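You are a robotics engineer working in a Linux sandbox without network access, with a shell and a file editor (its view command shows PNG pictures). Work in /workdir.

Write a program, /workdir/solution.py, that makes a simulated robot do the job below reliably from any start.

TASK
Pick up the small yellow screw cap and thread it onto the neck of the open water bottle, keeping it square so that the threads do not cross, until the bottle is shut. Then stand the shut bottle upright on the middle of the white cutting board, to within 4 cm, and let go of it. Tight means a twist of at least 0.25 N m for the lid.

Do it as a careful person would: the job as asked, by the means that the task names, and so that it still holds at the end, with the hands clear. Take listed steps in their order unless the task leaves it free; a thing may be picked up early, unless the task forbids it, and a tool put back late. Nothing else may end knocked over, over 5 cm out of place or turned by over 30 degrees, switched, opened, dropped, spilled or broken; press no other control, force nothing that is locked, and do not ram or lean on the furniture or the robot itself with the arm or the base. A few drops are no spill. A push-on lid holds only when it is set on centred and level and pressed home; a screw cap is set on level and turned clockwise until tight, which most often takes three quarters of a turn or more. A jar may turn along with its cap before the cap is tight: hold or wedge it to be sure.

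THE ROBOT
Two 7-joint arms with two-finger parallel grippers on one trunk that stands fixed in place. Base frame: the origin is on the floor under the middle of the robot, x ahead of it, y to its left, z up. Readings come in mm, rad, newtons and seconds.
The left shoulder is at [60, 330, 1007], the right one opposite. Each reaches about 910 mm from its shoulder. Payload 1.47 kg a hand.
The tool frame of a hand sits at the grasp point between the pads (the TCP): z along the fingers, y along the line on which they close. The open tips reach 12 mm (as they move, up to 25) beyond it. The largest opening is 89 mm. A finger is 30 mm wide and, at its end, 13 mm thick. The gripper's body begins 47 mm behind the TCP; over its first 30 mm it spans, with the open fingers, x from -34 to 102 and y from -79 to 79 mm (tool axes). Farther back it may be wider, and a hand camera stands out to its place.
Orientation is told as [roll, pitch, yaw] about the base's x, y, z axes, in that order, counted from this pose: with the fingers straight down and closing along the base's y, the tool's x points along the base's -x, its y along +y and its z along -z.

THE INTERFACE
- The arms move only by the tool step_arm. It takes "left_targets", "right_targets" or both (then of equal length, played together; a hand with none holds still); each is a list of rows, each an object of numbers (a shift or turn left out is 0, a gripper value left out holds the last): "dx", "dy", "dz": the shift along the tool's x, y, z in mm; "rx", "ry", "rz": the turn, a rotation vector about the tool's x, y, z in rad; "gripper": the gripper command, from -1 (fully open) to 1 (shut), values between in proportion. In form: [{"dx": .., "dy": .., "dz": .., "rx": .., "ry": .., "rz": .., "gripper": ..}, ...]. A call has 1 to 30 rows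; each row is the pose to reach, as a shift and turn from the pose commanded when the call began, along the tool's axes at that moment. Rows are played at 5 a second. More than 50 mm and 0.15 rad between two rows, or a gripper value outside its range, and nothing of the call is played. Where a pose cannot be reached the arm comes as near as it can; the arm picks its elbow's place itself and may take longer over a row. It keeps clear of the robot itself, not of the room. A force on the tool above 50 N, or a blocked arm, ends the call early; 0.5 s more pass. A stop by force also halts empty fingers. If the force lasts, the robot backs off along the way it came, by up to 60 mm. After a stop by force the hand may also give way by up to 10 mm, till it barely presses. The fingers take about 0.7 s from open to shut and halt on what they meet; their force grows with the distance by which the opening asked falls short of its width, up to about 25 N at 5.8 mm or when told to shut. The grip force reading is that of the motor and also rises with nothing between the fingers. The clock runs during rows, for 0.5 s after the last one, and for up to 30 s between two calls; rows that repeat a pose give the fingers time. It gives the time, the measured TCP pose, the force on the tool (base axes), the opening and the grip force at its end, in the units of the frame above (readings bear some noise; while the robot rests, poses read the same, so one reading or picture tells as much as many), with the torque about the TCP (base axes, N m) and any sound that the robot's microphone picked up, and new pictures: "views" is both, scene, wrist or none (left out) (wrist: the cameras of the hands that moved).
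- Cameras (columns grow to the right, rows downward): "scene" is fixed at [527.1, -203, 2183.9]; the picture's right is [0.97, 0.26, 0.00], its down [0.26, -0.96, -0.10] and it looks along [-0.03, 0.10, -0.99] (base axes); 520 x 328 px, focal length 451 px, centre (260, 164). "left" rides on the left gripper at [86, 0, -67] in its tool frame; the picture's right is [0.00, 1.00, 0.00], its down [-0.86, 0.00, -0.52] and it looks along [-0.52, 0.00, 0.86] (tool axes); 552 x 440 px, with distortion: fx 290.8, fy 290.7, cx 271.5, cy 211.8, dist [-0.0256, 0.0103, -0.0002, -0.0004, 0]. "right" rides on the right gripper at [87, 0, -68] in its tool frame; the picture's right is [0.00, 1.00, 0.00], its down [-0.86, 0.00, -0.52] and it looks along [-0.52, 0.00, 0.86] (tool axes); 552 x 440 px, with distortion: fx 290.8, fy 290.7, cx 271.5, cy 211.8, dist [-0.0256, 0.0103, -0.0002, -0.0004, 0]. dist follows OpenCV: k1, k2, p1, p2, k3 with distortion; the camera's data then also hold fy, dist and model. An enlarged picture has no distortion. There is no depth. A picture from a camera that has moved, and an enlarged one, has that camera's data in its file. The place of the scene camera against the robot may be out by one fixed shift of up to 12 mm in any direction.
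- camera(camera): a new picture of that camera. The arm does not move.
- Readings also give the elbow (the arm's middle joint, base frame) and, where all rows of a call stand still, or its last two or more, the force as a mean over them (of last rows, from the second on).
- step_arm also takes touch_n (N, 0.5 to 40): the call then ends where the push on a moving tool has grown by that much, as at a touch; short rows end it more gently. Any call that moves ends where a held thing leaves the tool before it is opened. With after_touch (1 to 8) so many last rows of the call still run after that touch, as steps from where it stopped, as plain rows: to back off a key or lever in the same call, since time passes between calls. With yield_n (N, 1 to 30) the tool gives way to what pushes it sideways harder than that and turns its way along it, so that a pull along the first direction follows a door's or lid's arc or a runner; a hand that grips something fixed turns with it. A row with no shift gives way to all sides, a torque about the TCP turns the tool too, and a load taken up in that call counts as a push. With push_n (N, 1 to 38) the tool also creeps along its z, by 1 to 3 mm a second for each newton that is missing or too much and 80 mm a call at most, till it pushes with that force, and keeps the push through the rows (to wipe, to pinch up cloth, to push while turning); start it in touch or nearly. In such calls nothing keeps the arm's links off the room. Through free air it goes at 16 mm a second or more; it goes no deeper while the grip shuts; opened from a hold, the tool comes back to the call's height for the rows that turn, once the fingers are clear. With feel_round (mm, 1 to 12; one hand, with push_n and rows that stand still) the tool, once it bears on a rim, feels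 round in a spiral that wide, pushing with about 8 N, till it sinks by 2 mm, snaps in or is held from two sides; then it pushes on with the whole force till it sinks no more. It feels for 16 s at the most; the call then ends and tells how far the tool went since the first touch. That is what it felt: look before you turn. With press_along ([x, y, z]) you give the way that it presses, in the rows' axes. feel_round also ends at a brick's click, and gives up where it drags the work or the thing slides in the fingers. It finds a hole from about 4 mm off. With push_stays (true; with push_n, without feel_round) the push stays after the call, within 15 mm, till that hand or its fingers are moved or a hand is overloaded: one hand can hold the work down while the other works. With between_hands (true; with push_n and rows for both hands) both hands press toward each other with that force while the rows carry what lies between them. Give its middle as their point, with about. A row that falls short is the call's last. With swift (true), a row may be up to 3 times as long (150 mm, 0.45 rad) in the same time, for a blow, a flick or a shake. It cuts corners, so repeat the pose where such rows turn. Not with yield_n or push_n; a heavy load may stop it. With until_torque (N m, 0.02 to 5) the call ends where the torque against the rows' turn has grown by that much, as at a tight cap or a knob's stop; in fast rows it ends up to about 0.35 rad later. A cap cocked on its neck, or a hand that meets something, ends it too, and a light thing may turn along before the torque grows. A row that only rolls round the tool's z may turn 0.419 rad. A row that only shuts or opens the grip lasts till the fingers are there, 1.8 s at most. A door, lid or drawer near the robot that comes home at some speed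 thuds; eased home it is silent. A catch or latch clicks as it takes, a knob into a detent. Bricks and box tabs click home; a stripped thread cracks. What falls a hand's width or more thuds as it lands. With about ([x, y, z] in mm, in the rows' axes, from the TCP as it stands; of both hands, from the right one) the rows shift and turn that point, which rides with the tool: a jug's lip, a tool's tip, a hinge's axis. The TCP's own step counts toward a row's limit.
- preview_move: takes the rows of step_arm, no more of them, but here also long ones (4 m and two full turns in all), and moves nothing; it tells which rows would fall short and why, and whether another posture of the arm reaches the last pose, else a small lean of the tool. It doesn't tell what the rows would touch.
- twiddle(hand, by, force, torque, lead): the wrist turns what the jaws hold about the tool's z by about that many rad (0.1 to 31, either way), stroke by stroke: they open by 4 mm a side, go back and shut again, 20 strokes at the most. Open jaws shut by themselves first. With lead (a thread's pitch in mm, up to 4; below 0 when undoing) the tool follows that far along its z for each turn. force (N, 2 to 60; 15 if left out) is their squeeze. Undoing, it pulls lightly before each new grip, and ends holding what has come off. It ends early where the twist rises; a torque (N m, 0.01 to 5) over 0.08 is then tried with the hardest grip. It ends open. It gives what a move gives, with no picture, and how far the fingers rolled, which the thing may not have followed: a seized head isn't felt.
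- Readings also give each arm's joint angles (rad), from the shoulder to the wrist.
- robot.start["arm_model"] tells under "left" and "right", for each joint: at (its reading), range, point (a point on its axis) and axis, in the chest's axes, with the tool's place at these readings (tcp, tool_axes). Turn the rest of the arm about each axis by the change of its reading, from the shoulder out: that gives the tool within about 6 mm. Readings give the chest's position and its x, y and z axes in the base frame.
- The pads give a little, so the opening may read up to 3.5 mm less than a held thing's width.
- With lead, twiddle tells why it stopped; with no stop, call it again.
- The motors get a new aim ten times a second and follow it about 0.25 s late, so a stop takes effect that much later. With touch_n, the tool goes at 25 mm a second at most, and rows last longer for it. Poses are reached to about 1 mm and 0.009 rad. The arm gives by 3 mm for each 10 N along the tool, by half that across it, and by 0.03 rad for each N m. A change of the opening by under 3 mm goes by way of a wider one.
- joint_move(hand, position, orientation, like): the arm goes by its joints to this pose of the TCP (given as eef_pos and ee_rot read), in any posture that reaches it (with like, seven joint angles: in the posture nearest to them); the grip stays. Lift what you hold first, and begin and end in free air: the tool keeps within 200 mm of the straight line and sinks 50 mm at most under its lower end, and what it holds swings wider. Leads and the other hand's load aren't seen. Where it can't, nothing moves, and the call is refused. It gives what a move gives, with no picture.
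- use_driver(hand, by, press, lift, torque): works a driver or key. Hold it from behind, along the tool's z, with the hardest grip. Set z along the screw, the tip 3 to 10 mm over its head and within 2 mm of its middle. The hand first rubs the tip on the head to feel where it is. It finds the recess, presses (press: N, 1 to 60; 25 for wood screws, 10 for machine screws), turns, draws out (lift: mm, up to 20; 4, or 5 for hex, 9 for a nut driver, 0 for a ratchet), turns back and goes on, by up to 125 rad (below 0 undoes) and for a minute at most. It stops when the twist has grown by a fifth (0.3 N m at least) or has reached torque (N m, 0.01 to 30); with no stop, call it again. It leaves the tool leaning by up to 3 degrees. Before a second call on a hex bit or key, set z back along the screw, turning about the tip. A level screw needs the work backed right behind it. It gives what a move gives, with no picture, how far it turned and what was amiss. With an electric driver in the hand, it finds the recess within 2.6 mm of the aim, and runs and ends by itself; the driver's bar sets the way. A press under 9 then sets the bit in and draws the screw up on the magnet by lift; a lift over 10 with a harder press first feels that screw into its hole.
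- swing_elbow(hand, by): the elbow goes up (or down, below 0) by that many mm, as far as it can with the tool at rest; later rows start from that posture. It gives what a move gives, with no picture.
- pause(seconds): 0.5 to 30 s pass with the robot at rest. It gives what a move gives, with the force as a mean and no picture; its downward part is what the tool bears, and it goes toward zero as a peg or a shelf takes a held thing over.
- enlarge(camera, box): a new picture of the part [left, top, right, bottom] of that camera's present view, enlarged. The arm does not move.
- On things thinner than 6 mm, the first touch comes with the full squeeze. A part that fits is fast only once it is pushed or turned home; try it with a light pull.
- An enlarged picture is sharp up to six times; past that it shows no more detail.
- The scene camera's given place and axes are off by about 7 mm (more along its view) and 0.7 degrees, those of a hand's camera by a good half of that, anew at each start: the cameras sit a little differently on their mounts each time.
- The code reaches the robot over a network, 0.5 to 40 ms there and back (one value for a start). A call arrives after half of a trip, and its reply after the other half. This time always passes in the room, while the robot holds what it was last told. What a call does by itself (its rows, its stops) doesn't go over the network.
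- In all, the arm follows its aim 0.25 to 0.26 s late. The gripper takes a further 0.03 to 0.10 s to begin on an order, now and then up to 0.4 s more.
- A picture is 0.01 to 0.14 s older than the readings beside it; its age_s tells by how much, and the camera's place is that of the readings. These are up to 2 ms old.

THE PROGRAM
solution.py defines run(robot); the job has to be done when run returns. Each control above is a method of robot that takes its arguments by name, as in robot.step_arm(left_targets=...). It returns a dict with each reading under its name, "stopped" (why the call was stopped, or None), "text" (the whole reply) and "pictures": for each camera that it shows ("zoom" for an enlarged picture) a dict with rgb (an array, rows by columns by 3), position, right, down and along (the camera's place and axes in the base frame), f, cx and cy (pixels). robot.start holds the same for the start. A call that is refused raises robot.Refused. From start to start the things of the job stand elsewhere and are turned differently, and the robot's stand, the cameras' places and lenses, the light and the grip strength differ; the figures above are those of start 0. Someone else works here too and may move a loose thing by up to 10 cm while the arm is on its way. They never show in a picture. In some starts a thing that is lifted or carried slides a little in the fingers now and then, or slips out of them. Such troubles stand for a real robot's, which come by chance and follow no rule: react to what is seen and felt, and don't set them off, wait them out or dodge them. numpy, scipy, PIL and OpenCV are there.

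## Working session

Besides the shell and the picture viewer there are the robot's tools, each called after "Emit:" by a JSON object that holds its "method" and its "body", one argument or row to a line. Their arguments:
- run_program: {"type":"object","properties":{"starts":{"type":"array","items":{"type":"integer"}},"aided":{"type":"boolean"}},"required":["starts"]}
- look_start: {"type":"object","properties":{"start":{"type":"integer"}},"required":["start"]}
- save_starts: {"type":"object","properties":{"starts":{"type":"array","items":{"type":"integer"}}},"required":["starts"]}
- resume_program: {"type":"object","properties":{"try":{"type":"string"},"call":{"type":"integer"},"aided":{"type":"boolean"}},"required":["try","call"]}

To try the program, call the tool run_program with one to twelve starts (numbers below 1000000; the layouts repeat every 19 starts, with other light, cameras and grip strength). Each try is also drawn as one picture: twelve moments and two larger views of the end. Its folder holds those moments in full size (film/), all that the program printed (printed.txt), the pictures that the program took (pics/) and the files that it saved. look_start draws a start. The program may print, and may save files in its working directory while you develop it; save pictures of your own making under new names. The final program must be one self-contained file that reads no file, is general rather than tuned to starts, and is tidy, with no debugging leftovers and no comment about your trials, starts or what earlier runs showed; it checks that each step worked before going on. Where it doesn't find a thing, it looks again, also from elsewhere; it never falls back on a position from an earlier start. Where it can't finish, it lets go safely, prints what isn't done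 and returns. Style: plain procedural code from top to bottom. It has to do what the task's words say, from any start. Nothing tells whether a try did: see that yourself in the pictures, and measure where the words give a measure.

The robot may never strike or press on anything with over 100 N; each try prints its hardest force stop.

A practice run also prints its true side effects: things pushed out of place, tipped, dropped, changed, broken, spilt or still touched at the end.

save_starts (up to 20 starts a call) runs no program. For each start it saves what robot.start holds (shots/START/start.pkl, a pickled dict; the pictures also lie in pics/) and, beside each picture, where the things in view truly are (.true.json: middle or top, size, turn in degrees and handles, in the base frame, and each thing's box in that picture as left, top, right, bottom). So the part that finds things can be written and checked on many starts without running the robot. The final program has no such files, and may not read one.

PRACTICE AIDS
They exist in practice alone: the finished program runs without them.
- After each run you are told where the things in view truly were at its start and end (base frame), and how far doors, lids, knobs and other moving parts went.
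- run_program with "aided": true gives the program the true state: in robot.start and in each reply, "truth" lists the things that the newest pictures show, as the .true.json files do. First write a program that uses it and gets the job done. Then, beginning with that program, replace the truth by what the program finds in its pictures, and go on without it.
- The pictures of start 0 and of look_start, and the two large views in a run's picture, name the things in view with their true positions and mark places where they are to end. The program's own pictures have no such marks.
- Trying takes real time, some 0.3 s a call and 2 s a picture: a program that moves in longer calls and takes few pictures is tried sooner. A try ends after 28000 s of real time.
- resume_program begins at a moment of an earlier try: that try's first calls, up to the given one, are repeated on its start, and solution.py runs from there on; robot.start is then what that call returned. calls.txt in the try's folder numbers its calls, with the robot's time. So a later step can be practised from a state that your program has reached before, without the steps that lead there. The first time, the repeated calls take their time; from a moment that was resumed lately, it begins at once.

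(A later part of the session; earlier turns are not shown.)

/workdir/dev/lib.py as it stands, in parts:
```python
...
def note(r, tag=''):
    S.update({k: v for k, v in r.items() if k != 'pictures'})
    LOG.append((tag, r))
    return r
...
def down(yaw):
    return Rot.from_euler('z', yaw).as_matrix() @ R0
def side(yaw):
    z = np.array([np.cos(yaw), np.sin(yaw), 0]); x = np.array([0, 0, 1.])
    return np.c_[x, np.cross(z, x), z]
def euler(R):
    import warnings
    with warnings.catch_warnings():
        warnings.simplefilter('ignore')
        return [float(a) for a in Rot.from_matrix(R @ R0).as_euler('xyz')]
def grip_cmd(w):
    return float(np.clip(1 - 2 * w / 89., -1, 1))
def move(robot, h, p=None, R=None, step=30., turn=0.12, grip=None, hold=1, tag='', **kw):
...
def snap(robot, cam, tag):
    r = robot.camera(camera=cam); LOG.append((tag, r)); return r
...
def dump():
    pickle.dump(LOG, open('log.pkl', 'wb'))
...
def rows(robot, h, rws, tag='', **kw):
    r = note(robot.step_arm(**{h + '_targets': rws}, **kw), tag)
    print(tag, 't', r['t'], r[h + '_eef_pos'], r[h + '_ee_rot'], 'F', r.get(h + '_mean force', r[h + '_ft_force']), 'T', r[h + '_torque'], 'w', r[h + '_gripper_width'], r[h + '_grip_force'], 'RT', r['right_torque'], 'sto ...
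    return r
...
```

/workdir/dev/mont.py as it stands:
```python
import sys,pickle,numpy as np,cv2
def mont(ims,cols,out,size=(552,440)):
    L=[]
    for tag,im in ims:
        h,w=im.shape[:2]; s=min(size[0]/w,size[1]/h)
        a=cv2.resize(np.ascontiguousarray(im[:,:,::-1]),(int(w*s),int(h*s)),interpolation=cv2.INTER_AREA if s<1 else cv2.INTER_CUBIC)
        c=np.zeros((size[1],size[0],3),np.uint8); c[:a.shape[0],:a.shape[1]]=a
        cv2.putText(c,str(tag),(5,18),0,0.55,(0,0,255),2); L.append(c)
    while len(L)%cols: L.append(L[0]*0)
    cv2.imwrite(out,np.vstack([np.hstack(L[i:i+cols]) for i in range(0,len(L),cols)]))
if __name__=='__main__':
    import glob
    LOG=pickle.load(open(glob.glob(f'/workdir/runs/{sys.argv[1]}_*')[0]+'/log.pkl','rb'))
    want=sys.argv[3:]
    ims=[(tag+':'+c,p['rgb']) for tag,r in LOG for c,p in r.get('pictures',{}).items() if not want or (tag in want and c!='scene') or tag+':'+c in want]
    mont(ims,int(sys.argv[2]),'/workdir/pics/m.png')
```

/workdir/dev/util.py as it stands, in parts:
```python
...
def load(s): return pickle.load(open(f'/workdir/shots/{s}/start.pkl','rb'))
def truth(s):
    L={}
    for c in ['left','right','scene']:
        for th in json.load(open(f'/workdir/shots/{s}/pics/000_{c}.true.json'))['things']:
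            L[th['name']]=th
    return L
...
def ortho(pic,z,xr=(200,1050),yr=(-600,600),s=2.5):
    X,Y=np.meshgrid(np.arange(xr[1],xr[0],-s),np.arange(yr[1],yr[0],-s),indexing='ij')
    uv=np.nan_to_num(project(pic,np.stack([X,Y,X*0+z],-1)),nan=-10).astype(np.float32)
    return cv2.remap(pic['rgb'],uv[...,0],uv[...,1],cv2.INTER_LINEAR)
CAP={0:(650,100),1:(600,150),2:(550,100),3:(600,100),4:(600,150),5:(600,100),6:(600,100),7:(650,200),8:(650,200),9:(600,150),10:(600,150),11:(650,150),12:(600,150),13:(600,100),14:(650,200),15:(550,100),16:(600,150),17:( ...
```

```bash
cd /workdir; python3 dev/mont.py 004 4; ls runs/004_start17 runs/004_start17/pics; cat runs/004_start17/printed.txt | cut -c1-260 | head -70
```

```text
runs/004_start17:
calls.txt
film
film.png
log.pkl
pics
printed.txt
solution.py

runs/004_start17/pics:
000_left.json
000_left.png
000_right.json
000_right.png
000_scene.json
000_scene.png
014_right.json
014_right.png
015_left.json
015_left.png
016_zoom.json
016_zoom.png
019_zoom.json
019_zoom.png
021_zoom.json
021_zoom.png
024_zoom.json
024_zoom.png
028_left.json
028_left.png
029_zoom.json
029_zoom.png
041_zoom.json
041_zoom.png
042_left.json
042_left.png
043_zoom.json
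043_zoom.png
044_left.json
044_left.png
046_zoom.json
046_zoom.png
052_left.json
052_left.png
053_zoom.json
053_zoom.png
054_left.json
054_left.png
055_zoom.json
055_zoom.png
058_left.json
058_left.png
059_zoom.json
059_zoom.png
side3 t 5.0 right [504.6, 102.3, 829.9] [2.581, 1.562, 1.014] F [0.5, -0.1, 0.1] T [0.01, 0.01, -0.01] w 88.8 0.1 q [0.621, 0.794, -0.227, 1.948, 2.056, 1.531, -2.707] stop None
side4 t 7.3 right [500.5, 221.0, 829.7] [1.274, 1.571, -0.3] F [-0.3, 0.3, 0.4] T [-0.01, 0.0, -0.01] w 88.8 0.1 q [0.759, 0.902, -0.141, 1.702, 2.211, 1.319, -2.644] stop None
side4+ t 8.2 right [501.5, 220.5, 830.6] [0.923, 1.569, -0.651] F [1.1, 0.0, 0.4] T [-0.01, 0.02, -0.05] w 88.8 0.0 q [0.757, 0.901, -0.143, 1.702, 2.21, 1.319, -2.641] stop None
side4+ t 9.1 right [502.9, 220.8, 829.4] [-0.314, 1.562, -1.88] F [-0.4, -0.6, -0.3] T [-0.02, -0.02, 0.01] w 88.8 0.1 q [0.757, 0.906, -0.147, 1.688, 2.196, 1.314, -2.627] stop None
side4+ t 10.1 right [501.6, 220.9, 830.5] [-2.866, 1.564, 1.845] F [-0.2, -1.0, -0.4] T [-0.01, 0.01, 0.01] w 88.8 0.1 q [0.754, 0.906, -0.14, 1.695, 2.21, 1.326, -2.641] stop None
shut t 12.2 right [501.4, 220.6, 830.3] [2.735, 1.564, 1.163] F [1.8, -0.8, 0.5] T [-0.04, -0.1, -0.06] w 59.0 27.9 q [0.754, 0.906, -0.14, 1.696, 2.21, 1.326, -2.646] stop None
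lift t 13.5 right [501.4, 220.8, 837.8] [-2.918, 1.566, 1.794] F [0.2, 0.4, -4.5] T [-0.03, -0.02, 0.01] w 59.0 27.8 q [0.756, 0.887, -0.14, 1.707, 2.206, 1.319, -2.634] stop None
shift t 17.6 right [450.0, -0.7, 838.3] [-3.016, 1.564, 1.695] F [-0.5, 0.7, -4.6] T [0.01, -0.02, -0.02] w 59.0 28.1 q [0.525, 0.632, -0.314, 2.269, 1.883, 1.677, -2.834] stop None
set t 19.4 right [450.1, -0.1, 830.4] [-2.927, 1.564, 1.784] F [-1.0, -0.5, -3.6] T [0.0, -0.01, 0.04] w 59.0 27.5 q [0.545, 0.661, -0.332, 2.257, 1.897, 1.695, -2.841] stop stopped in row 6 (right hand): the force on the tool changed by as much as was asked; 
rest t 20.9 right [450.1, -0.0, 830.6] [-2.986, 1.564, 1.724] F [-0.1, 0.0, -3.8] T [-0.01, 0.0, 0.01] w 59.0 28.2 q [0.545, 0.661, -0.332, 2.257, 1.895, 1.695, -2.841] stop None
{'name': 'water bottle', 'centre': [450.0, 1.0, 849.0], 'size': [64.0, 64.0, 213.0], 'yaw': 108.0, 'tilt': 0, 'foot_top_z': [742.0, 955.0]}
top0 t 23.6 left [450.1, 1.1, 1005.2] [0.0, 0.0, 0.0] F [-0.7, 0.5, -0.3] T [0.01, 0.0, -0.04] w 88.8 0.0 q [1.026, 0.12, -0.346, 1.792, 0.044, 1.236, -2.473] stop None
top1 t 26.8 left [449.9, 0.4, 1004.9] [0.002, 0.0, 1.567] F [0.0, 0.2, -0.4] T [-0.02, -0.01, -0.02] w 88.8 0.0 q [1.051, 0.124, -0.372, 1.792, 0.047, 1.236, -0.908] stop None
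top2 t 30.0 left [450.3, 1.4, 1004.8] [0.002, -0.002, 3.14] F [-0.3, 0.6, 0.6] T [0.01, -0.01, 0.01] w 88.8 0.0 q [1.182, 0.129, -0.513, 1.794, 0.07, 1.234, 0.646] stop None
top3 t 33.1 left [450.2, 1.7, 1005.0] [0.001, 0.0, -1.579] F [-0.6, 0.1, -0.3] T [-0.01, 0.03, -0.02] w 88.8 0.1 q [1.312, 0.138, -0.653, 1.796, 0.087, 1.236, 2.197] stop None
 t 37.9 left [449.7, 0.3, 1005.8] [-0.002, 0.003, 1.999] F [-0.6, -0.2, 0.2] T [0.0, 0.01, -0.02] w 88.8 0.0 q [1.073, 0.12, -0.394, 1.796, 0.049, 1.232, -0.476] stop None
 t 41.9 left [600.1, 150.2, 1005.7] [0.005, 0.0, 0.002] F [0.0, -0.5, 0.0] T [0.0, -0.03, -0.03] w 50.4 0.1 q [0.689, 0.353, -0.45, 1.511, 0.15, 1.316, -2.916] stop None
cap t 43.8 left [599.1, 149.1, 828.2] [-0.004, 0.0, 0.0] F [0.1, -0.3, -0.4] T [-0.01, 0.0, 0.02] w 50.4 0.0 q [0.656, 0.518, -0.38, 1.796, 0.248, 0.873, -2.981] stop None
cap2 t 45.0 left [601.1, 150.8, 780.9] [0.005, 0.002, 0.0] F [-0.9, 0.5, -0.2] T [0.01, 0.0, 0.02] w 50.4 0.1 q [0.595, 0.6, -0.307, 1.805, 0.239, 0.775, -2.976] stop None
cap2+ t 45.9 left [600.7, 150.3, 780.7] [-0.002, -0.002, -0.002] F [0.2, -0.5, -0.5] T [0.03, 0.01, -0.02] w 50.4 0.1 q [0.59, 0.597, -0.302, 1.812, 0.246, 0.768, -2.983] stop None
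cap2+ t 46.8 left [599.5, 149.5, 779.5] [-0.002, -0.002, -0.002] F [0.4, -0.4, 0.1] T [0.01, -0.01, 0.01] w 50.4 0.1 q [0.592, 0.597, -0.302, 1.817, 0.246, 0.763, -2.983] stop None
cap2+ t 47.8 left [599.6, 149.5, 780.5] [-0.002, -0.002, -0.002] F [-0.4, -1.0, 0.7] T [0.0, 0.0, 0.02] w 50.4 0.0 q [0.592, 0.593, -0.302, 1.817, 0.244, 0.764, -2.981] stop None
mat t 50.3 left [599.8, 150.3, 765.1] [0.0, 0.0, -0.002] F [0.4, 1.0, 1.3] T [0.06, -0.01, 0.01] w 50.4 0.1 q [0.55, 0.62, -0.253, 1.819, 0.22, 0.73, -2.967] stop stopped in row 10 (left hand): the force on the tool changed by as much as was asked; the command
cap3 t 51.2 left [600.0, 150.1, 769.5] [0.0, 0.003, 0.004] F [0.6, 0.9, -0.4] T [0.0, -0.04, -0.04] w 50.4 0.0 q [0.55, 0.613, -0.255, 1.812, 0.216, 0.749, -2.958] stop None
cap3+ t 52.2 left [599.3, 149.1, 770.2] [0.0, 0.003, 0.004] F [0.8, -1.0, 0.2] T [0.0, -0.02, -0.02] w 50.4 0.0 q [0.552, 0.611, -0.255, 1.812, 0.215, 0.749, -2.955] stop None
cap3+ t 53.2 left [600.1, 150.8, 770.0] [-0.003, -0.004, -0.005] F [0.3, 0.4, -0.1] T [0.01, 0.02, 0.02] w 50.4 0.0 q [0.546, 0.607, -0.251, 1.822, 0.216, 0.735, -2.969] stop None
cap3+ t 54.2 left [599.9, 150.0, 771.0] [0.009, 0.0, -0.005] F [0.1, 0.3, 0.1] T [0.05, 0.0, 0.01] w 50.4 0.1 q [0.555, 0.609, -0.258, 1.813, 0.204, 0.749, -2.955] stop None
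grip t 56.1 left [599.9, 150.0, 770.9] [0.009, 0.002, -0.003] F [0.3, 0.0, 0.9] T [-0.01, 0.01, 0.03] w 31.4 28.1 q [0.555, 0.611, -0.257, 1.812, 0.204, 0.749, -2.955] stop None
up t 58.7 left [598.8, 150.4, 1014.8] [-0.004, -0.002, 0.004] F [-0.1, -0.5, 0.1] T [-0.05, -0.02, -0.01] w 31.4 28.1 q [0.562, 0.325, -0.295, 1.503, 0.098, 1.326, -2.88] stop None
{'name': 'lid', 'centre': [599.0, 150.0, 993.0], 'size': [32.0, 32.0, 13.0], 'yaw': 180.0, 'tilt': 1, 'foot_top_z': [986.0, 1000.0]}
over t 61.1 left [451.1, 1.5, 994.5] [-0.004, -0.002, -0.003] F [0.1, 0.1, 0.6] T [-0.01, 0.0, 0.01] w 31.4 27.7 q [0.808, 0.117, -0.115, 1.822, 0.016, 1.199, -2.457] stop None
over+ t 62.0 left [450.0, 1.0, 995.3] [0.002, 0.007, 0.005] F [1.0, 0.5, -0.2] T [0.03, 0.01, -0.02] w 31.4 27.9 q [0.808, 0.122, -0.115, 1.812, 0.019, 1.215, -2.449] stop None
over+ t 62.9 left [449.9, 0.9, 995.4] [0.005, -0.005, -0.004] F [-1.0, -0.6, -0.2] T [0.01, 0.02, 0.02] w 31.4 27.7 q [0.812, 0.117, -0.113, 1.819, 0.005, 1.206, -2.447] stop None
over+ t 63.9 left [450.1, 1.1, 994.2] [-0.004, -0.002, -0.004] F [0.0, -0.6, -0.1] T [-0.01, -0.01, 0.02] w 31.4 27.9 q [0.808, 0.117, -0.113, 1.824, 0.016, 1.199, -2.456] stop None
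{'name': 'lid', 'centre': [450.0, 1.0, 972.0], 'size': [32.0, 32.0, 13.0], 'yaw': 180.0, 'tilt': 1, 'foot_top_z': [966.0, 979.0]} {'name': 'water bottle', 'centre': [450.0, 1.0, 849.0], 'size': [64.0, 64.0, 213.0], 'yaw': 108.0, 'tilt': 0, 'foot_top_z': [742.0
neck t 67.2 left [450.1, 1.5, 973.4] [-0.004, 0.0, -0.004] F [0.4, 0.3, 0.8] T [-0.05, 0.07, -0.02] w 30.9 28.4 q [0.803, 0.129, -0.11, 1.868, 0.019, 1.143, -2.459] stop stopped in row 13 (left hand): the force on the tool changed by as much as was asked; the 
{'name': 'lid', 'centre': [450.0, 1.0, 955.0], 'size': [32.0, 32.0, 13.0], 'yaw': 180.0, 'tilt': 0, 'foot_top_z': [949.0, 962.0]} {'name': 'water bottle', 'centre': [450.0, 1.0, 849.0], 'size': [64.0, 64.0, 213.0], 'yaw': 108.0, 'tilt': 0, 'foot_top_z': [742.0
t: 101.3
left_eef_pos: [450.3, 1.1, 971.3]
left_ee_rot: [0.003, 0.007, 2.548]
left_ft_force: [0.1, -0.1, -0.4]
left_mean force: [-0.13, -0.23, 0.12]
left_torque: [-0.01, 0.02, -0.02]
left_gripper_width: 47.1
left_grip_force: 0.2
left_joint angles: [0.689, 0.127, 0.01, 1.878, 0.002, 1.129, 0.105]
left_elbow: [128.6, 271.8, 1290.7]
right_eef_pos: [450.1, -0.2, 830.6]
right_ee_rot: [-2.932, 1.566, 1.779]
right_ft_force: [0.8, -0.5, -4.2]
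right_mean force: [0.02, 0.71, -2.85]
right_torque: [0.01, -0.01, 0.0]
right_gripper_width: 59.1
right_grip_force: 26.4
right_joint angles: [0.543, 0.66, -0.33, 2.257, 1.895, 1.693, -2.841]
right_elbow: [254.7, -230.8, 1209.6]
chest position: [0.3, 0.1, 1007.2]
chest axes: [[1.0, 0.0, -0.0001], [0.0, 1.0, 0.0], [0.0001, 0.0, 1.0]]
fingers rolled: 4.695
strokes: 4
stopped: the twist at the wrist rose to the torque asked for
{'name': 'lid', 'centre': [450.0, 0.0, 952.0], 'size': [32.0, 32.0, 13.0], 'yaw': -88.0, 'tilt': 0, 'foot_top_z': [946.0, 959.0]} {'name': 'water bottle', 'centre': [450.0, 0.0, 849.0], 'size': [64.0, 64.0, 213.0], 'yaw': 105.0, 'tilt': 0, 'foot_top_z': [742.0
```

View /workdir/pics/m.png

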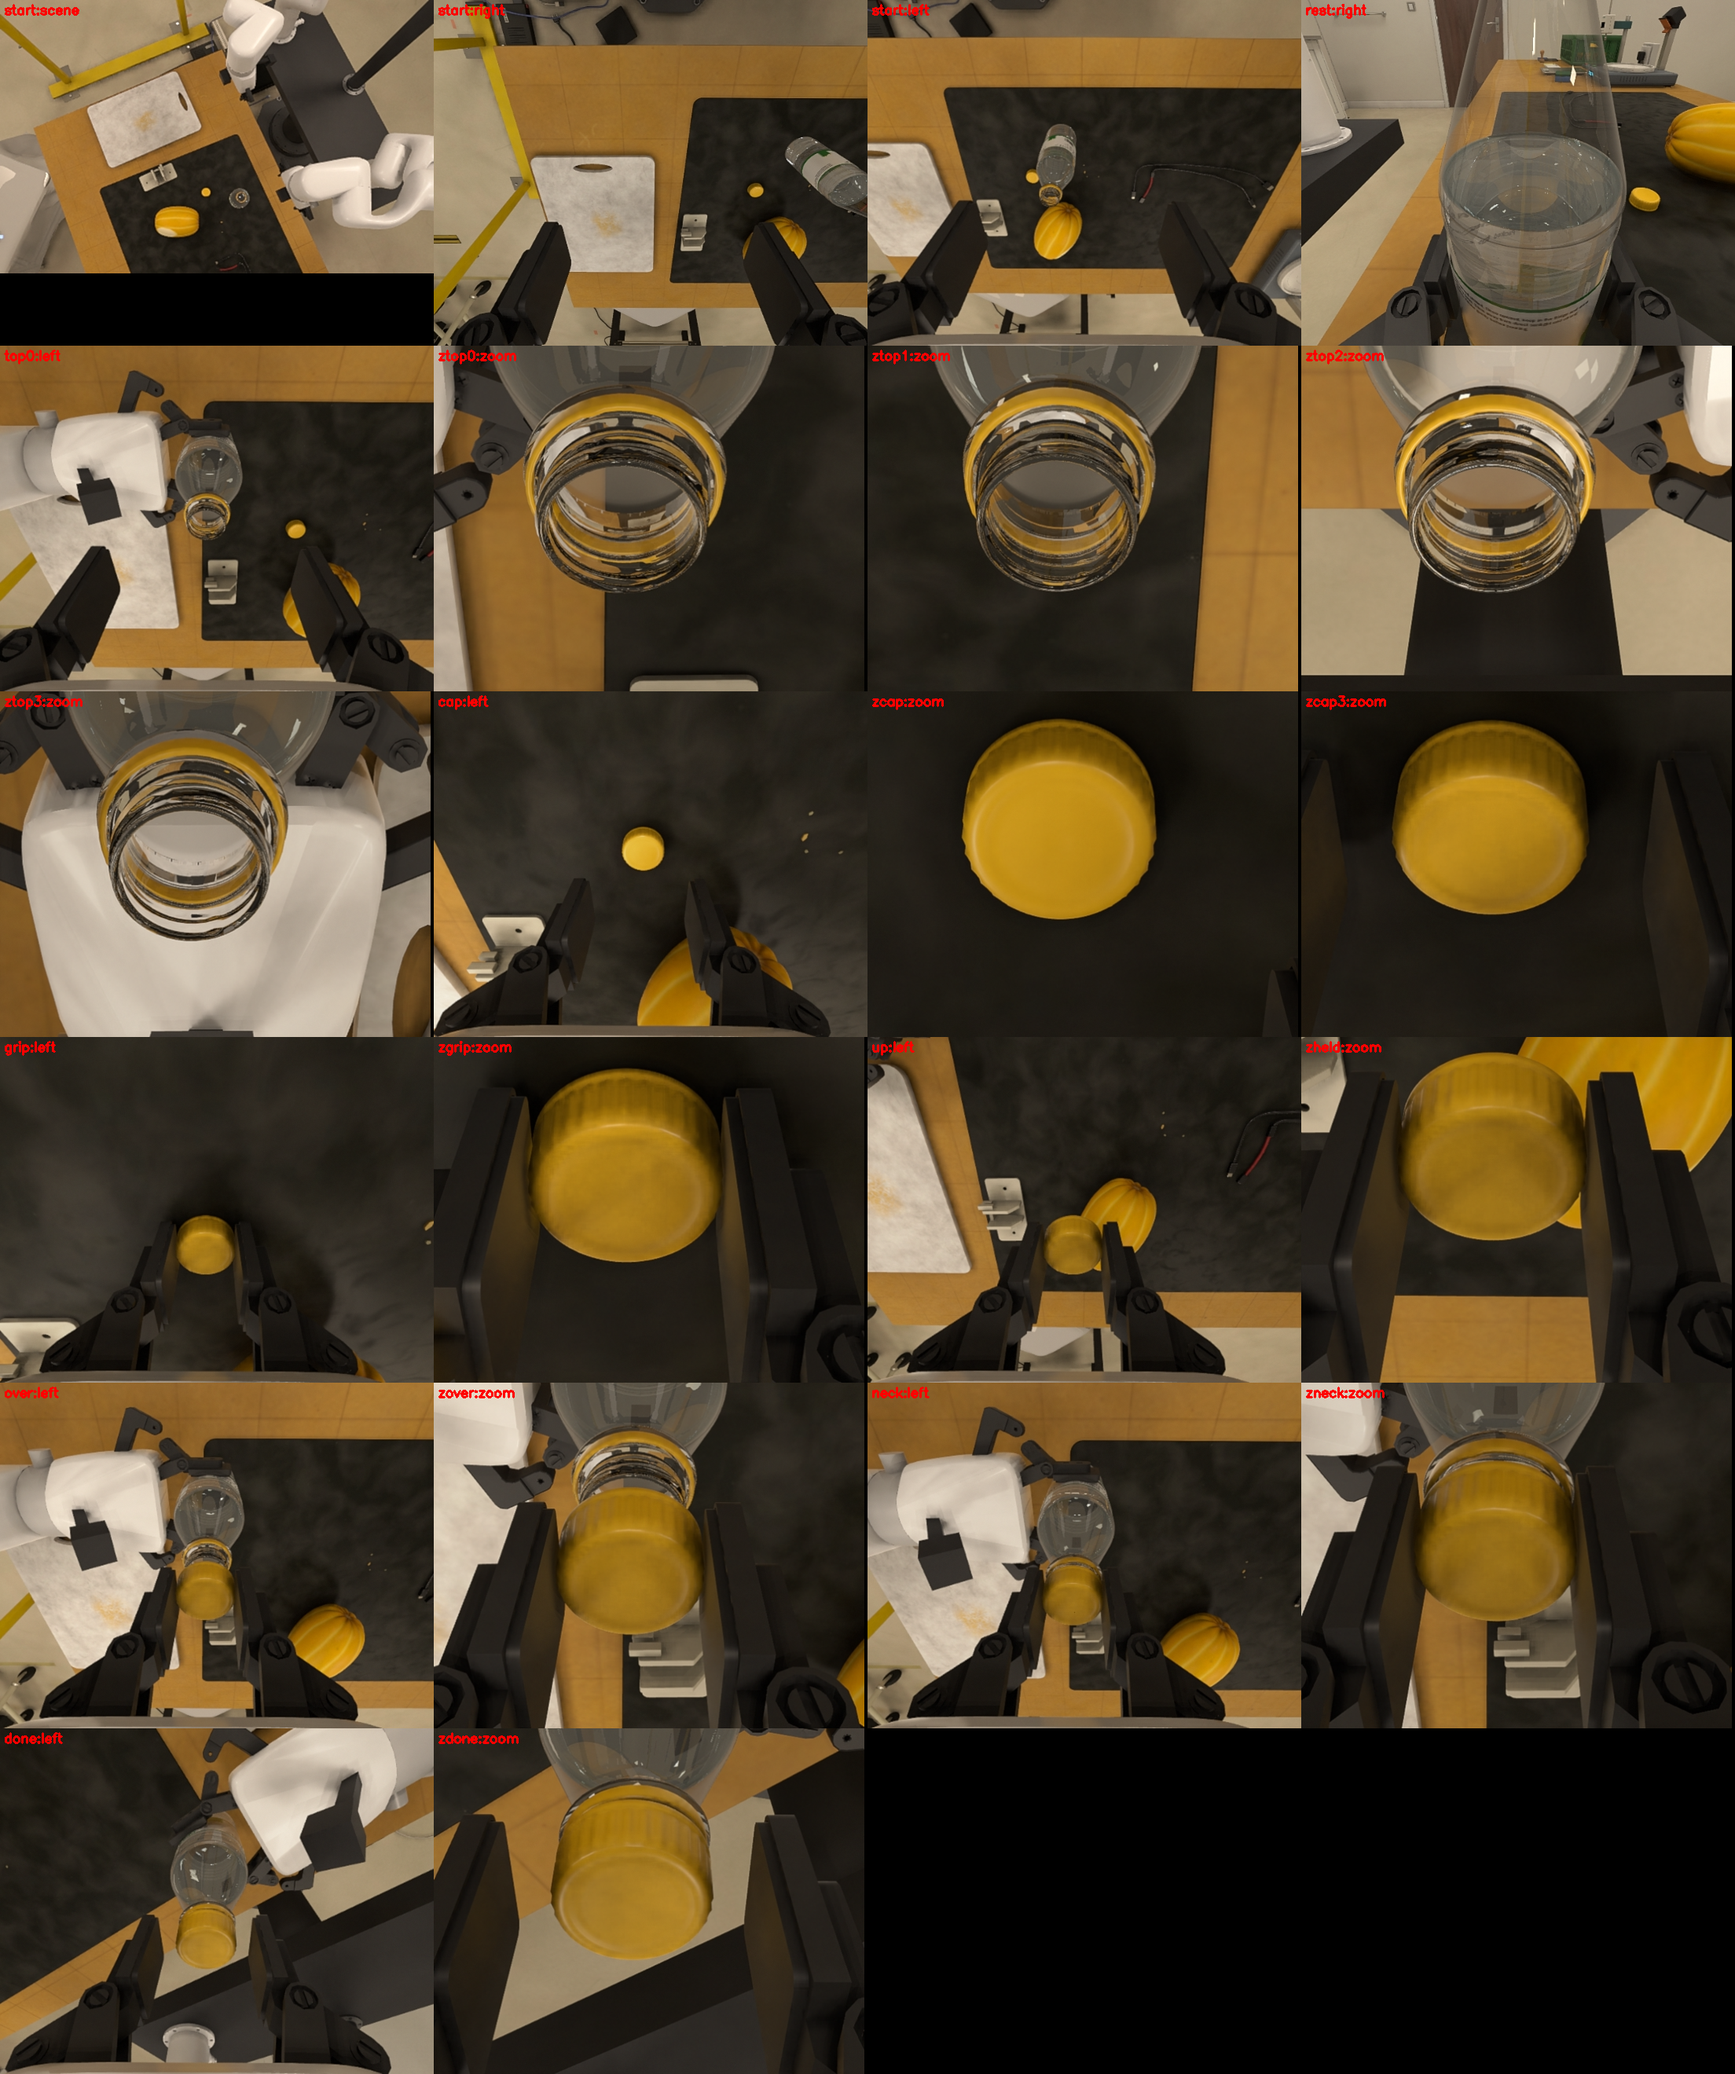

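```bash
cd /workdir; cat runs/004_start17/calls.txt | cut -c1-170 | sed -n 28,50p; python3 - <<'E'
import pickle
L=pickle.load(open('runs/004_start17/log.pkl','rb'))
for t,r in L:
    if t in('neck','set'): print(r['stopped'])
import numpy as np
P=[]
for s in range(59):
    d=pickle.load(open(f'shots/{s}/start.pkl','rb'))
    P.append(np.r_[d['left_eef_pos'],d['left_ee_rot'],d['right_eef_pos'],d['right_ee_rot']])
P=np.array(P); np.set_printoptions(precision=2,suppress=True,linewidth=200)
print(P.min(0)); print(P.max(0))
print(d.keys()); print({k:v for k,v in d['pictures']['left'].items() if k!='rgb'})
E
cat > dev/e7.py <<'E'
def run(robot):
    note(robot.start, 'start')
    try:
        move(robot, 'left', [450, 100, 1050], down(4.5), turn=0.14)
        print('same move repeated')
        for k in range(6):
            rows(robot, 'left', [dict(dz=-5), dict(dz=-10), dict(dz=-10)], 'up')
            rows(robot, 'left', [dict(dz=5), dict(dz=10), dict(dz=10)], 'dn')
        print('small steps down')
        for k in range(10):
            rows(robot, 'left', [dict(dz=1), dict(dz=2), dict(dz=2)], 'dn2')
        print('small steps sideways')
        for k in range(10):
            rows(robot, 'left', [dict(dx=0.3)] * 2, 'dx')
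        print('slow')
        for k in range(4):
            rows(robot, 'left', [dict(dz=-5), dict(dz=-10), dict(dz=-10)], 'up')
            rows(robot, 'left', [dict(dz=i) for i in range(1, 11)], 'dnslow', touch_n=3)
        print('hold')
        for k in range(4):
            rows(robot, 'left', [dict()] * 3, 'hold')
    finally:
        dump()
E
cat dev/lib.py dev/e7.py > solution.py
```

```text
28 50.3 s step_arm
29 51.2 s step_arm
30 52.2 s step_arm
31 53.2 s step_arm
32 54.2 s step_arm
33 54.2 s enlarge
34 56.1 s step_arm
35 56.2 s enlarge
36 58.7 s step_arm
37 58.7 s enlarge
38 61.1 s step_arm
39 62.0 s step_arm
40 62.9 s step_arm
41 63.9 s step_arm
42 63.9 s camera
43 63.9 s enlarge
44 67.2 s step_arm
45 67.2 s enlarge
46 101.3 s twiddle
47 101.3 s camera
48 101.3 s enlarge
stopped in row 6 (right hand): the force on the tool changed by as much as was asked; the commanded pose now lies on the row's line, as far along as the tool got
stopped in row 13 (left hand): the force on the tool changed by as much as was asked; the commanded pose now lies on the row's line, as far along as the tool got
[ 307.7   27.5 1063.9   -0.    -0.    -0.   317.  -394.3 1085.     0.    -0.    -0. ]
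[ 413.5  299.7 1195.4    0.     0.     0.   460.1  -31.8 1187.9    0.     0.     0. ]
dict_keys(['stopped', 'text', 't', 'left_eef_pos', 'left_ee_rot', 'left_ft_force', 'left_torque', 'left_gripper_width', 'left_grip_force', 'left_joint angles', 'left_elbow', 'right_eef_pos', 'right_ee_rot', 'right_ft_force', 'right_torque', 'right_gripper_width', 'right_grip_force', 'right_joint angles', 'right_elbow', 'chest position', 'chest axes', 'pictures', 'arm_model'])
{'position': array([ 274.4,  150.4, 1230.3]), 'right': array([0., 1., 0.]), 'down': array([ 0.86, -0.  ,  0.52]), 'along': array([ 0.52, -0.  , -0.86]), 'f': 290.8, 'cx': 271.5, 'cy': 211.8, 'fy': 290.7, 'dist': array([-0.03,  0.01, -0.  , -0.  ,  0.  ]), 'model': 'radial', 'age_s': 0.02}
```

Emit:
{"method": "run_program", "body": {
  "starts": [0],
  "aided": true
}}

```text
start 0: the program ran to its end; ended at 57 s after 45 calls; force stops 0; side effects: none; picture: runs/013_start0/film.png
truly, at the start (base frame, mm): water bottle middle [432.0, -178.0, 846.0], turned 11.0 degrees; board top [741.0, -221.0, 751.0], turned -5.0 degrees; lid middle [650.0, 100.0, 748.0], turned -180.0 degrees
truly, at the end (base frame, mm): water bottle middle [432.0, -178.0, 846.0], turned 11.0 degrees; board top [741.0, -221.0, 751.0], turned -5.0 degrees; lid middle [650.0, 100.0, 748.0], turned -180.0 degrees; part-peeled melon middle [784.0, 155.0, 794.0], turned 157.0 degrees
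T [0.02, 0.0, -0.04] stop  []
dx t 33.1 [438.4, 92.2, 1031.4] [0.0, 0.0, -1.471] F [0.0, 0.3, 0.6] T [0.0, 0.0, -0.01] w 88.9 0.0 RT [0.01, -0.03, -0.01] stop  []
dx t 34.1 [438.1, 93.0, 1031.6] [0.0, 0.0, -1.471] F [0.6, 0.2, 0.5] T [-0.02, 0.01, 0.02] w 88.9 0.0 RT [0.0, 0.01, 0.02] stop  []
dx t 35.0 [438.2, 93.0, 1031.6] [0.0, 0.0, -1.471] F [-0.2, 0.3, -0.5] T [0.02, -0.01, 0.0] w 88.9 0.2 RT [0.0, -0.01, 0.01] stop  []
dx t 36.0 [439.2, 93.2, 1031.4] [0.0, 0.0, -1.471] F [0.3, -0.3, 0.1] T [-0.04, 0.01, -0.01] w 88.9 0.1 RT [-0.01, -0.02, 0.02] stop  []
dx t 36.9 [439.1, 93.2, 1031.4] [0.0, 0.0, -1.471] F [-0.3, 0.4, -0.3] T [0.03, -0.02, 0.02] w 88.9 0.1 RT [-0.01, 0.01, -0.01] stop  []
dx t 37.9 [438.7, 94.2, 1031.4] [0.0, 0.0, -1.471] F [-0.7, -0.1, 0.4] T [0.0, 0.02, -0.01] w 88.9 0.2 RT [-0.02, 0.03, 0.01] stop  []
slow
up t 39.0 [438.8, 93.7, 1041.7] [0.0, 0.0, -1.471] F [-0.9, -0.6, 0.2] T [0.02, 0.0, 0.03] w 88.9 0.0 RT [0.0, 0.0, 0.0] stop  []
dnslow t 41.5 [438.7, 93.9, 1030.7] [0.0, 0.0, -1.471] F [-0.6, -0.2, 0.4] T [0.02, 0.04, -0.01] w 88.9 0.1 RT [-0.01, -0.01, -0.01] stop  []
up t 42.7 [439.2, 94.0, 1041.3] [0.0, 0.0, -1.471] F [-0.1, -0.1, 0.3] T [-0.03, 0.01, -0.01] w 88.9 0.1 RT [0.01, -0.01, -0.02] stop  []
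dnslow t 45.4 [438.5, 94.1, 1031.6] [0.0, 0.0, -1.471] F [-0.4, -0.2, 0.6] T [0.01, 0.01, -0.01] w 88.9 0.1 RT [0.0, 0.02, -0.01] stop  []
up t 46.5 [438.6, 94.2, 1041.7] [0.0, 0.0, -1.471] F [-0.1, -0.2, 1.4] T [0.0, 0.0, -0.01] w 88.9 0.1 RT [0.01, -0.01, -0.02] stop  []
dnslow t 49.1 [438.7, 93.9, 1032.0] [0.0, 0.0, -1.47] F [-0.1, -0.8, 0.2] T [-0.01, -0.04, 0.03] w 88.9 0.0 RT [0.04, 0.0, -0.01] stop  []
up t 50.2 [439.0, 93.7, 1041.6] [0.0, 0.0, -1.471] F [0.6, 0.7, 0.1] T [0.02, 0.01, -0.02] w 88.9 0.1 RT [-0.04, 0.04, 0.01] stop  []
dnslow t 52.7 [438.5, 93.9, 1031.5] [0.0, 0.0, -1.471] F [0.5, 1.0, 0.3] T [0.0, 0.0, 0.03] w 88.9 0.1 RT [-0.03, 0.02, 0.02] stop  []
hold
hold t 53.9 [438.5, 93.8, 1031.6] [0.0, 0.0, -1.471] F [0.15, 0.27, -0.01] T [0.0, 0.01, 0.0] w 88.9 0.2 RT [0.0, 0.03, 0.03] stop  []
hold t 55.0 [438.5, 93.8, 1031.6] [0.0, 0.0, -1.471] F [-0.07, 0.05, 0.14] T [-0.03, -0.02, -0.03] w 88.9 0.1 RT [-0.02, -0.01, -0.04] stop  []
hold t 56.2 [438.5, 93.8, 1031.6] [0.0, 0.0, -1.471] F [-0.05, -0.19, -0.27] T [0.03, 0.0, 0.02] w 88.9 0.0 RT [0.02, -0.02, -0.03] stop  []
hold t 57.3 [438.5, 93.8, 1031.6] [0.0, 0.0, -1.471] F [0.02, 0.0, -0.09] T [0.01, 0.01, -0.01] w 88.9 0.0 RT [-0.01, -0.01, 0.01] stop  []
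```

```bash
cd /workdir; cut -c1-75 runs/013_start0/printed.txt | head -40;  head -1 runs/013_start0/printed.txt; python3 - <<'E'
import pickle
L=pickle.load(open('runs/013_start0/log.pkl','rb'))
print(L[1][1]['text'])
E
```

```text
 t 3.3 left [439.5, 91.1, 1051.3] [-0.002, 0.0, -1.471] F [-0.3, 0.0, 0.3] 
same move repeated
up t 4.5 [439.4, 90.9, 1062.0] [0.0, 0.0, -1.471] F [-0.2, 0.1, 0.2] T [-0.
dn t 5.6 [439.0, 90.8, 1052.3] [0.0, 0.0, -1.471] F [-0.3, 0.4, 0.8] T [-0.
up t 6.7 [439.0, 90.7, 1062.2] [0.0, 0.0, -1.471] F [-0.4, -0.1, 0.9] T [-0
dn t 7.9 [439.3, 90.7, 1051.3] [0.0, 0.0, -1.47] F [0.2, 0.1, 0.7] T [0.02,
up t 9.0 [439.1, 90.5, 1062.2] [0.0, 0.0, -1.471] F [0.0, 0.0, -0.2] T [-0.
dn t 10.2 [438.9, 90.8, 1051.3] [0.0, 0.0, -1.471] F [-0.5, 0.7, -0.5] T [-
up t 11.3 [439.6, 91.3, 1060.9] [0.0, 0.0, -1.471] F [1.2, -0.3, -1.2] T [0
dn t 12.4 [439.2, 91.3, 1051.8] [0.0, 0.0, -1.471] F [0.4, -0.4, -0.1] T [-
up t 13.6 [439.0, 91.1, 1061.1] [0.0, 0.0, -1.471] F [-1.6, 0.0, -0.1] T [-
dn t 14.7 [438.8, 91.7, 1051.4] [0.0, 0.0, -1.471] F [0.9, -0.1, 0.1] T [-0
up t 15.9 [438.9, 91.5, 1061.3] [0.0, -0.002, -1.471] F [-0.2, -0.2, 1.3] T
dn t 17.0 [438.9, 92.1, 1051.5] [0.0, 0.0, -1.471] F [0.2, -0.8, -0.3] T [0
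small steps down
dn2 t 18.2 [439.0, 91.6, 1049.3] [0.0, 0.0, -1.471] F [0.1, -0.1, -0.7] T [
dn2 t 19.3 [439.0, 91.5, 1047.8] [0.0, 0.0, -1.471] F [1.2, 0.2, -0.2] T [-
dn2 t 20.4 [439.1, 91.5, 1045.4] [0.0, 0.0, -1.471] F [0.6, 1.1, 0.2] T [-0
dn2 t 21.6 [439.2, 91.4, 1043.4] [0.0, 0.0, -1.471] F [0.3, -0.4, 0.2] T [0
dn2 t 22.7 [439.0, 91.3, 1041.0] [0.0, 0.0, -1.471] F [-0.8, -0.2, 0.1] T [
dn2 t 23.9 [439.0, 91.3, 1040.0] [0.0, 0.0, -1.471] F [-0.4, 0.4, 0.6] T [0
dn2 t 25.0 [438.7, 91.1, 1037.7] [0.0, 0.0, -1.471] F [-0.1, -0.3, 0.4] T [
dn2 t 26.1 [438.9, 91.4, 1035.7] [0.0, 0.0, -1.471] F [-0.2, 0.1, 0.1] T [0
dn2 t 27.3 [438.8, 91.1, 1033.3] [0.0, 0.0, -1.471] F [-0.2, -0.3, -0.1] T 
dn2 t 28.4 [438.7, 91.1, 1032.5] [0.0, 0.0, -1.471] F [-0.2, 0.0, 0.1] T [-
small steps sideways
dx t 29.4 [438.6, 91.2, 1031.3] [0.0, 0.0, -1.471] F [-0.2, 0.4, -0.4] T [0
dx t 30.3 [438.4, 92.3, 1031.4] [0.0, -0.002, -1.471] F [-0.6, 0.2, 0.4] T 
dx t 31.3 [438.4, 92.2, 1031.4] [0.0, 0.0, -1.471] F [-0.3, -0.9, -0.2] T [
dx t 32.2 [438.4, 92.2, 1031.4] [0.0, 0.0, -1.471] F [0.1, -0.1, -0.2] T [-
dx t 33.1 [438.4, 92.2, 1031.4] [0.0, 0.0, -1.471] F [0.0, 0.3, 0.6] T [0.0
dx t 34.1 [438.1, 93.0, 1031.6] [0.0, 0.0, -1.471] F [0.6, 0.2, 0.5] T [-0.
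dx t 35.0 [438.2, 93.0, 1031.6] [0.0, 0.0, -1.471] F [-0.2, 0.3, -0.5] T [0
dx t 36.0 [439.2, 93.2, 1031.4] [0.0, 0.0, -1.471] F [0.3, -0.3, 0.1] T [-0
dx t 36.9 [439.1, 93.2, 1031.4] [0.0, 0.0, -1.471] F [-0.3, 0.4, -0.3] T [0
dx t 37.9 [438.7, 94.2, 1031.4] [0.0, 0.0, -1.471] F [-0.7, -0.1, 0.4] T [0
slow
up t 39.0 [438.8, 93.7, 1041.7] [0.0, 0.0, -1.471] F [-0.9, -0.6, 0.2] T [0
dnslow t 41.5 [438.7, 93.9, 1030.7] [0.0, 0.0, -1.471] F [-0.6, -0.2, 0.4] 
up t 42.7 [439.2, 94.0, 1041.3] [0.0, 0.0, -1.471] F [-0.1, -0.1, 0.3] T [-
 t 3.3 left [439.5, 91.1, 1051.3] [-0.002, 0.0, -1.471] F [-0.3, 0.0, 0.3] T [0.02, 0.0, 0.0] w 88.9 0.2 q [3.0, -1.726, -0.56, 1.765, -1.546, 2.588, -3.06] stop None
t: 3.3
left_eef_pos: [439.5, 91.1, 1051.3]
left_ee_rot: [-0.002, 0.0, -1.471]
left_ft_force: [-0.3, 0.0, 0.3]
left_torque: [0.02, 0.0, 0.0]
left_gripper_width: 88.9
left_grip_force: 0.2
left_joint angles: [3.0, -1.726, -0.56, 1.765, -1.546, 2.588, -3.06]
left_elbow: [356.5, 341.9, 1006.3]
left hand out of reach, approached as far as the arm can: row 12 (row 12: joint 7 at its end (1 is at the shoulder); short by 8.0 mm and 0.175 rad)
right_eef_pos: [332.4, -206.8, 1171.6]
right_ee_rot: [0.0, 0.0, 0.0]
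right_ft_force: [0.0, 0.2, 0.2]
right_torque: [0.02, -0.02, 0.05]
right_gripper_width: 88.9
right_grip_force: 0.0
right_joint angles: [1.183, -0.627, -0.449, 1.925, -0.264, 1.785, -2.388]
right_elbow: [27.7, -463.4, 1272.7]
left joints allow a turn about the tool's z of: [0.0, -6.109]
chest position: [0.0, 0.0, 1006.8]
chest axes: [[1.0, 0.0, 0.0], [0.0, 1.0, 0.0], [0.0, 0.0, 1.0]]
```

```bash
cd /workdir/dev; python3 - <<'E'
from util import *
ims=[]
for s in range(20):
    d=load(s); T=truth(s)
    o=ortho(d['pictures']['scene'],742,(200,1000),(-500,600),2.5).copy()
    b=T['water bottle']['centre']
    cv2.circle(o,(int((600-b[1])/2.5),int((1000-b[0])/2.5)),13,(0,255,255),1)
    cv2.putText(o,f"{s} b{b[0]:.0f},{b[1]:.0f} c{CAP[s%19]}",(3,15),0,0.5,(255,0,0),2)
    ims.append(o)
cv2.imwrite('../pics/m.png',np.vstack([np.hstack(ims[i:i+4]) for i in range(0,20,4)])[:,:,::-1])
E
```

```text
(no output)
```

View /workdir/pics/m.png

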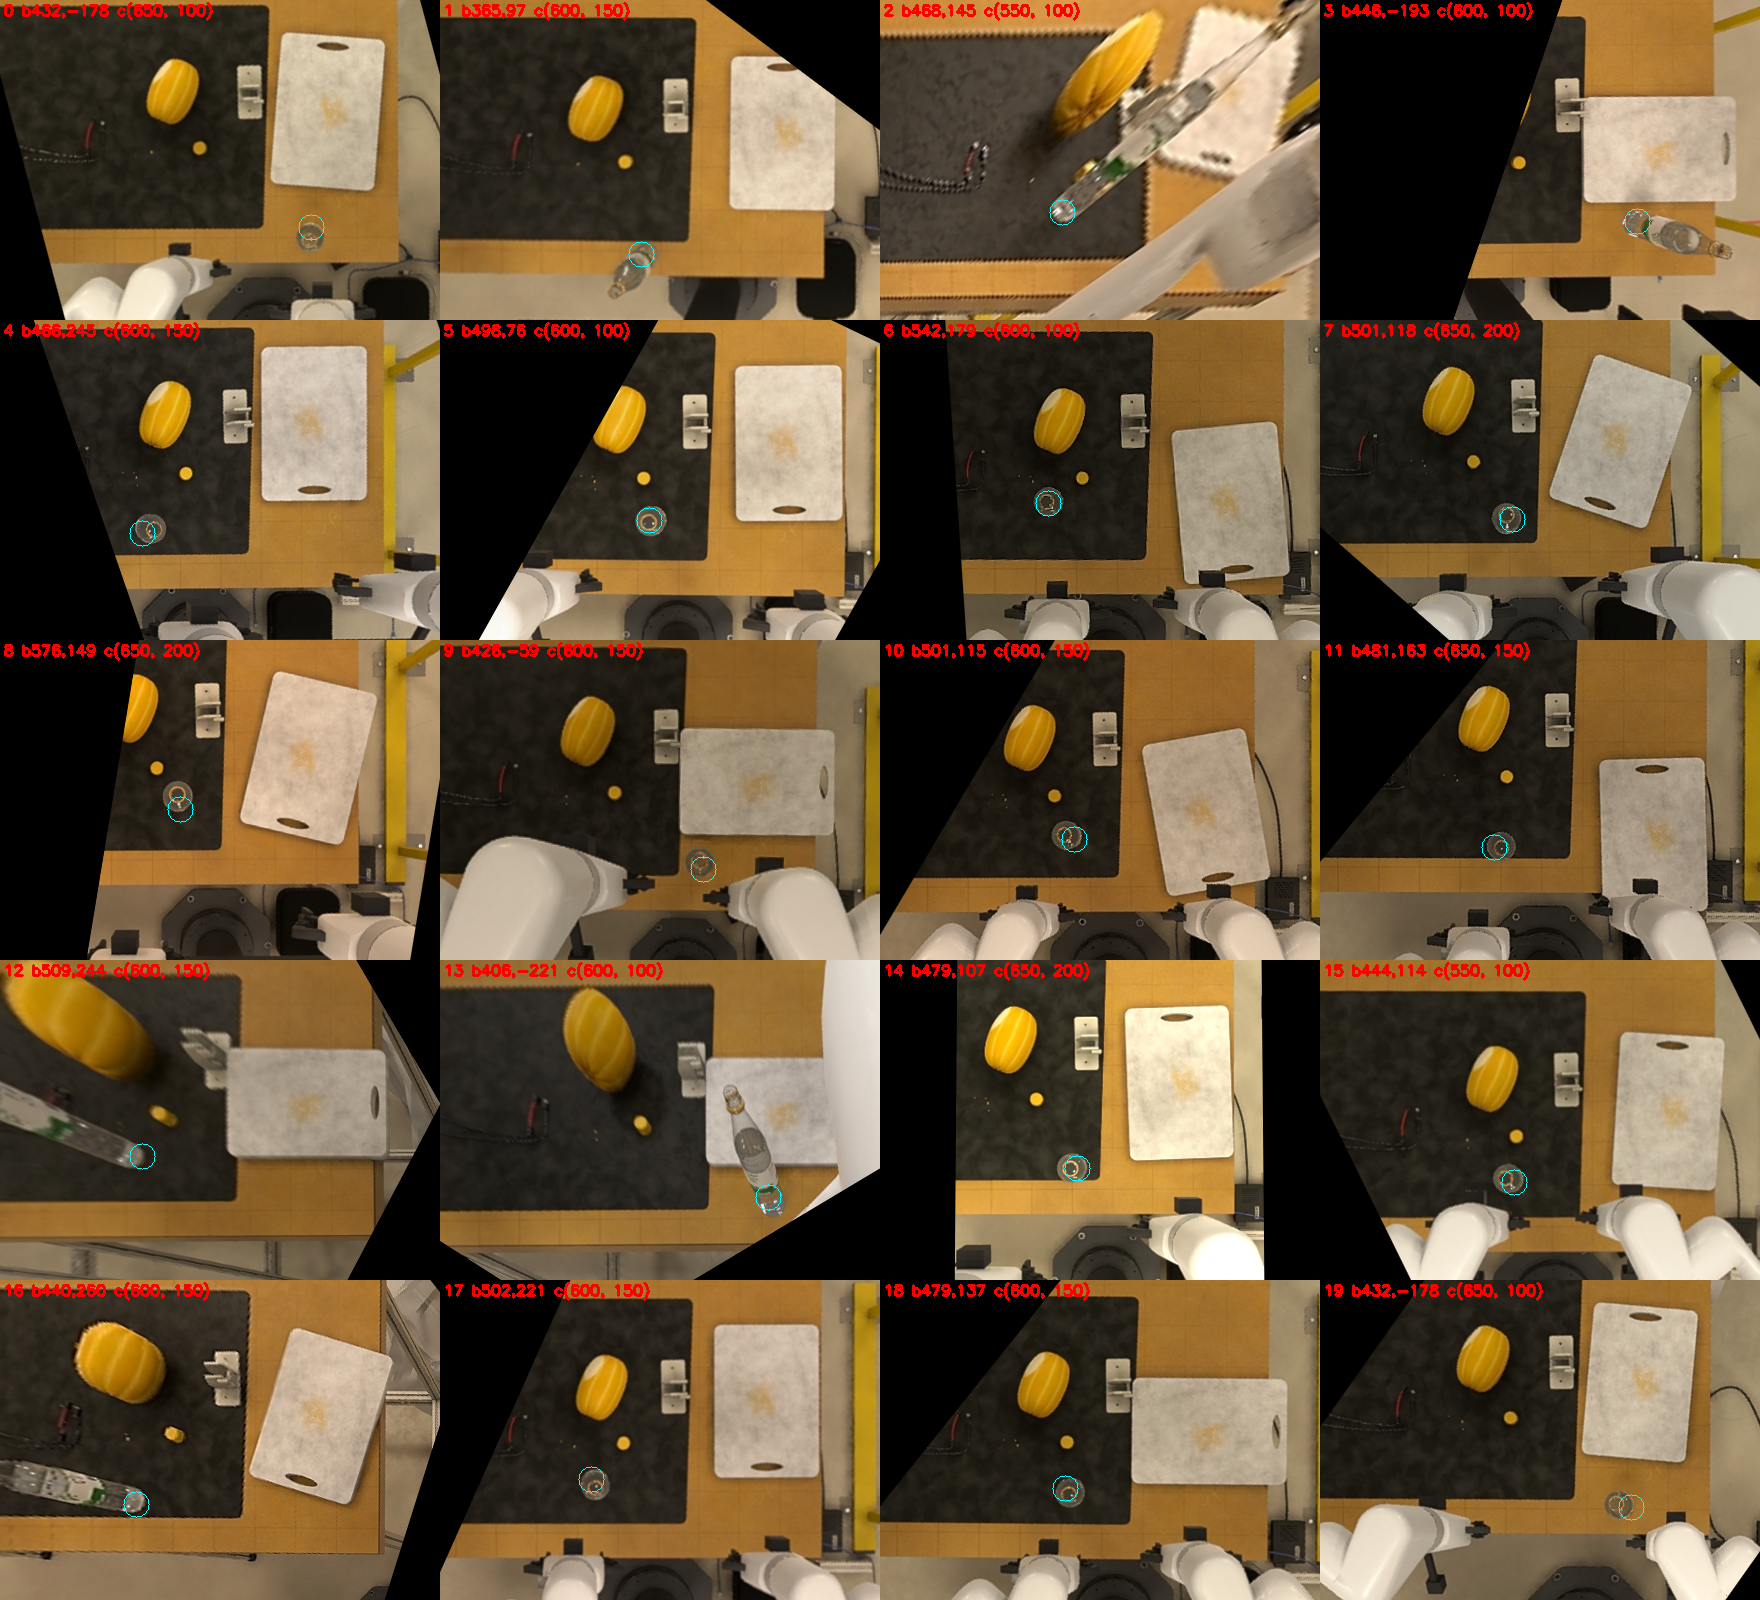

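```bash
cd /workdir; cat > dev/e8.py <<'E'
def run(robot):
    note(robot.start, 'start')
    try:
        move(robot, 'right', [420, -250, 1100], down(0))
        move(robot, 'left', [420, 250, 1150], down(0))
        r = note(robot.joint_move(hand='right', position=[480, 100, 1000], orientation=euler(side(np.pi / 2)), like=[0.3, 0.6, -0.4, 2.0, 1.8, 1.6, -2.7]), 'jm')
        move(robot, 'right', [500, 100, 850], side(np.pi / 2), grip=grip_cmd(50))
        R = down(0) @ Rot.from_euler('y', 0.543).as_matrix()
        move(robot, 'left', np.array([500, 0, 1350]) - R @ [86.5, 0, -68], R, views='wrist', tag='top')
        move(robot, 'right', [500, 100, 850], side(np.pi / 2) @ Rot.from_euler('z', 1.57).as_matrix(), tag='roll')
        snap(robot, 'left', 'side')
    finally:
        dump()
E
cat dev/lib.py dev/e8.py > solution.py
```

```text
(no output)
```

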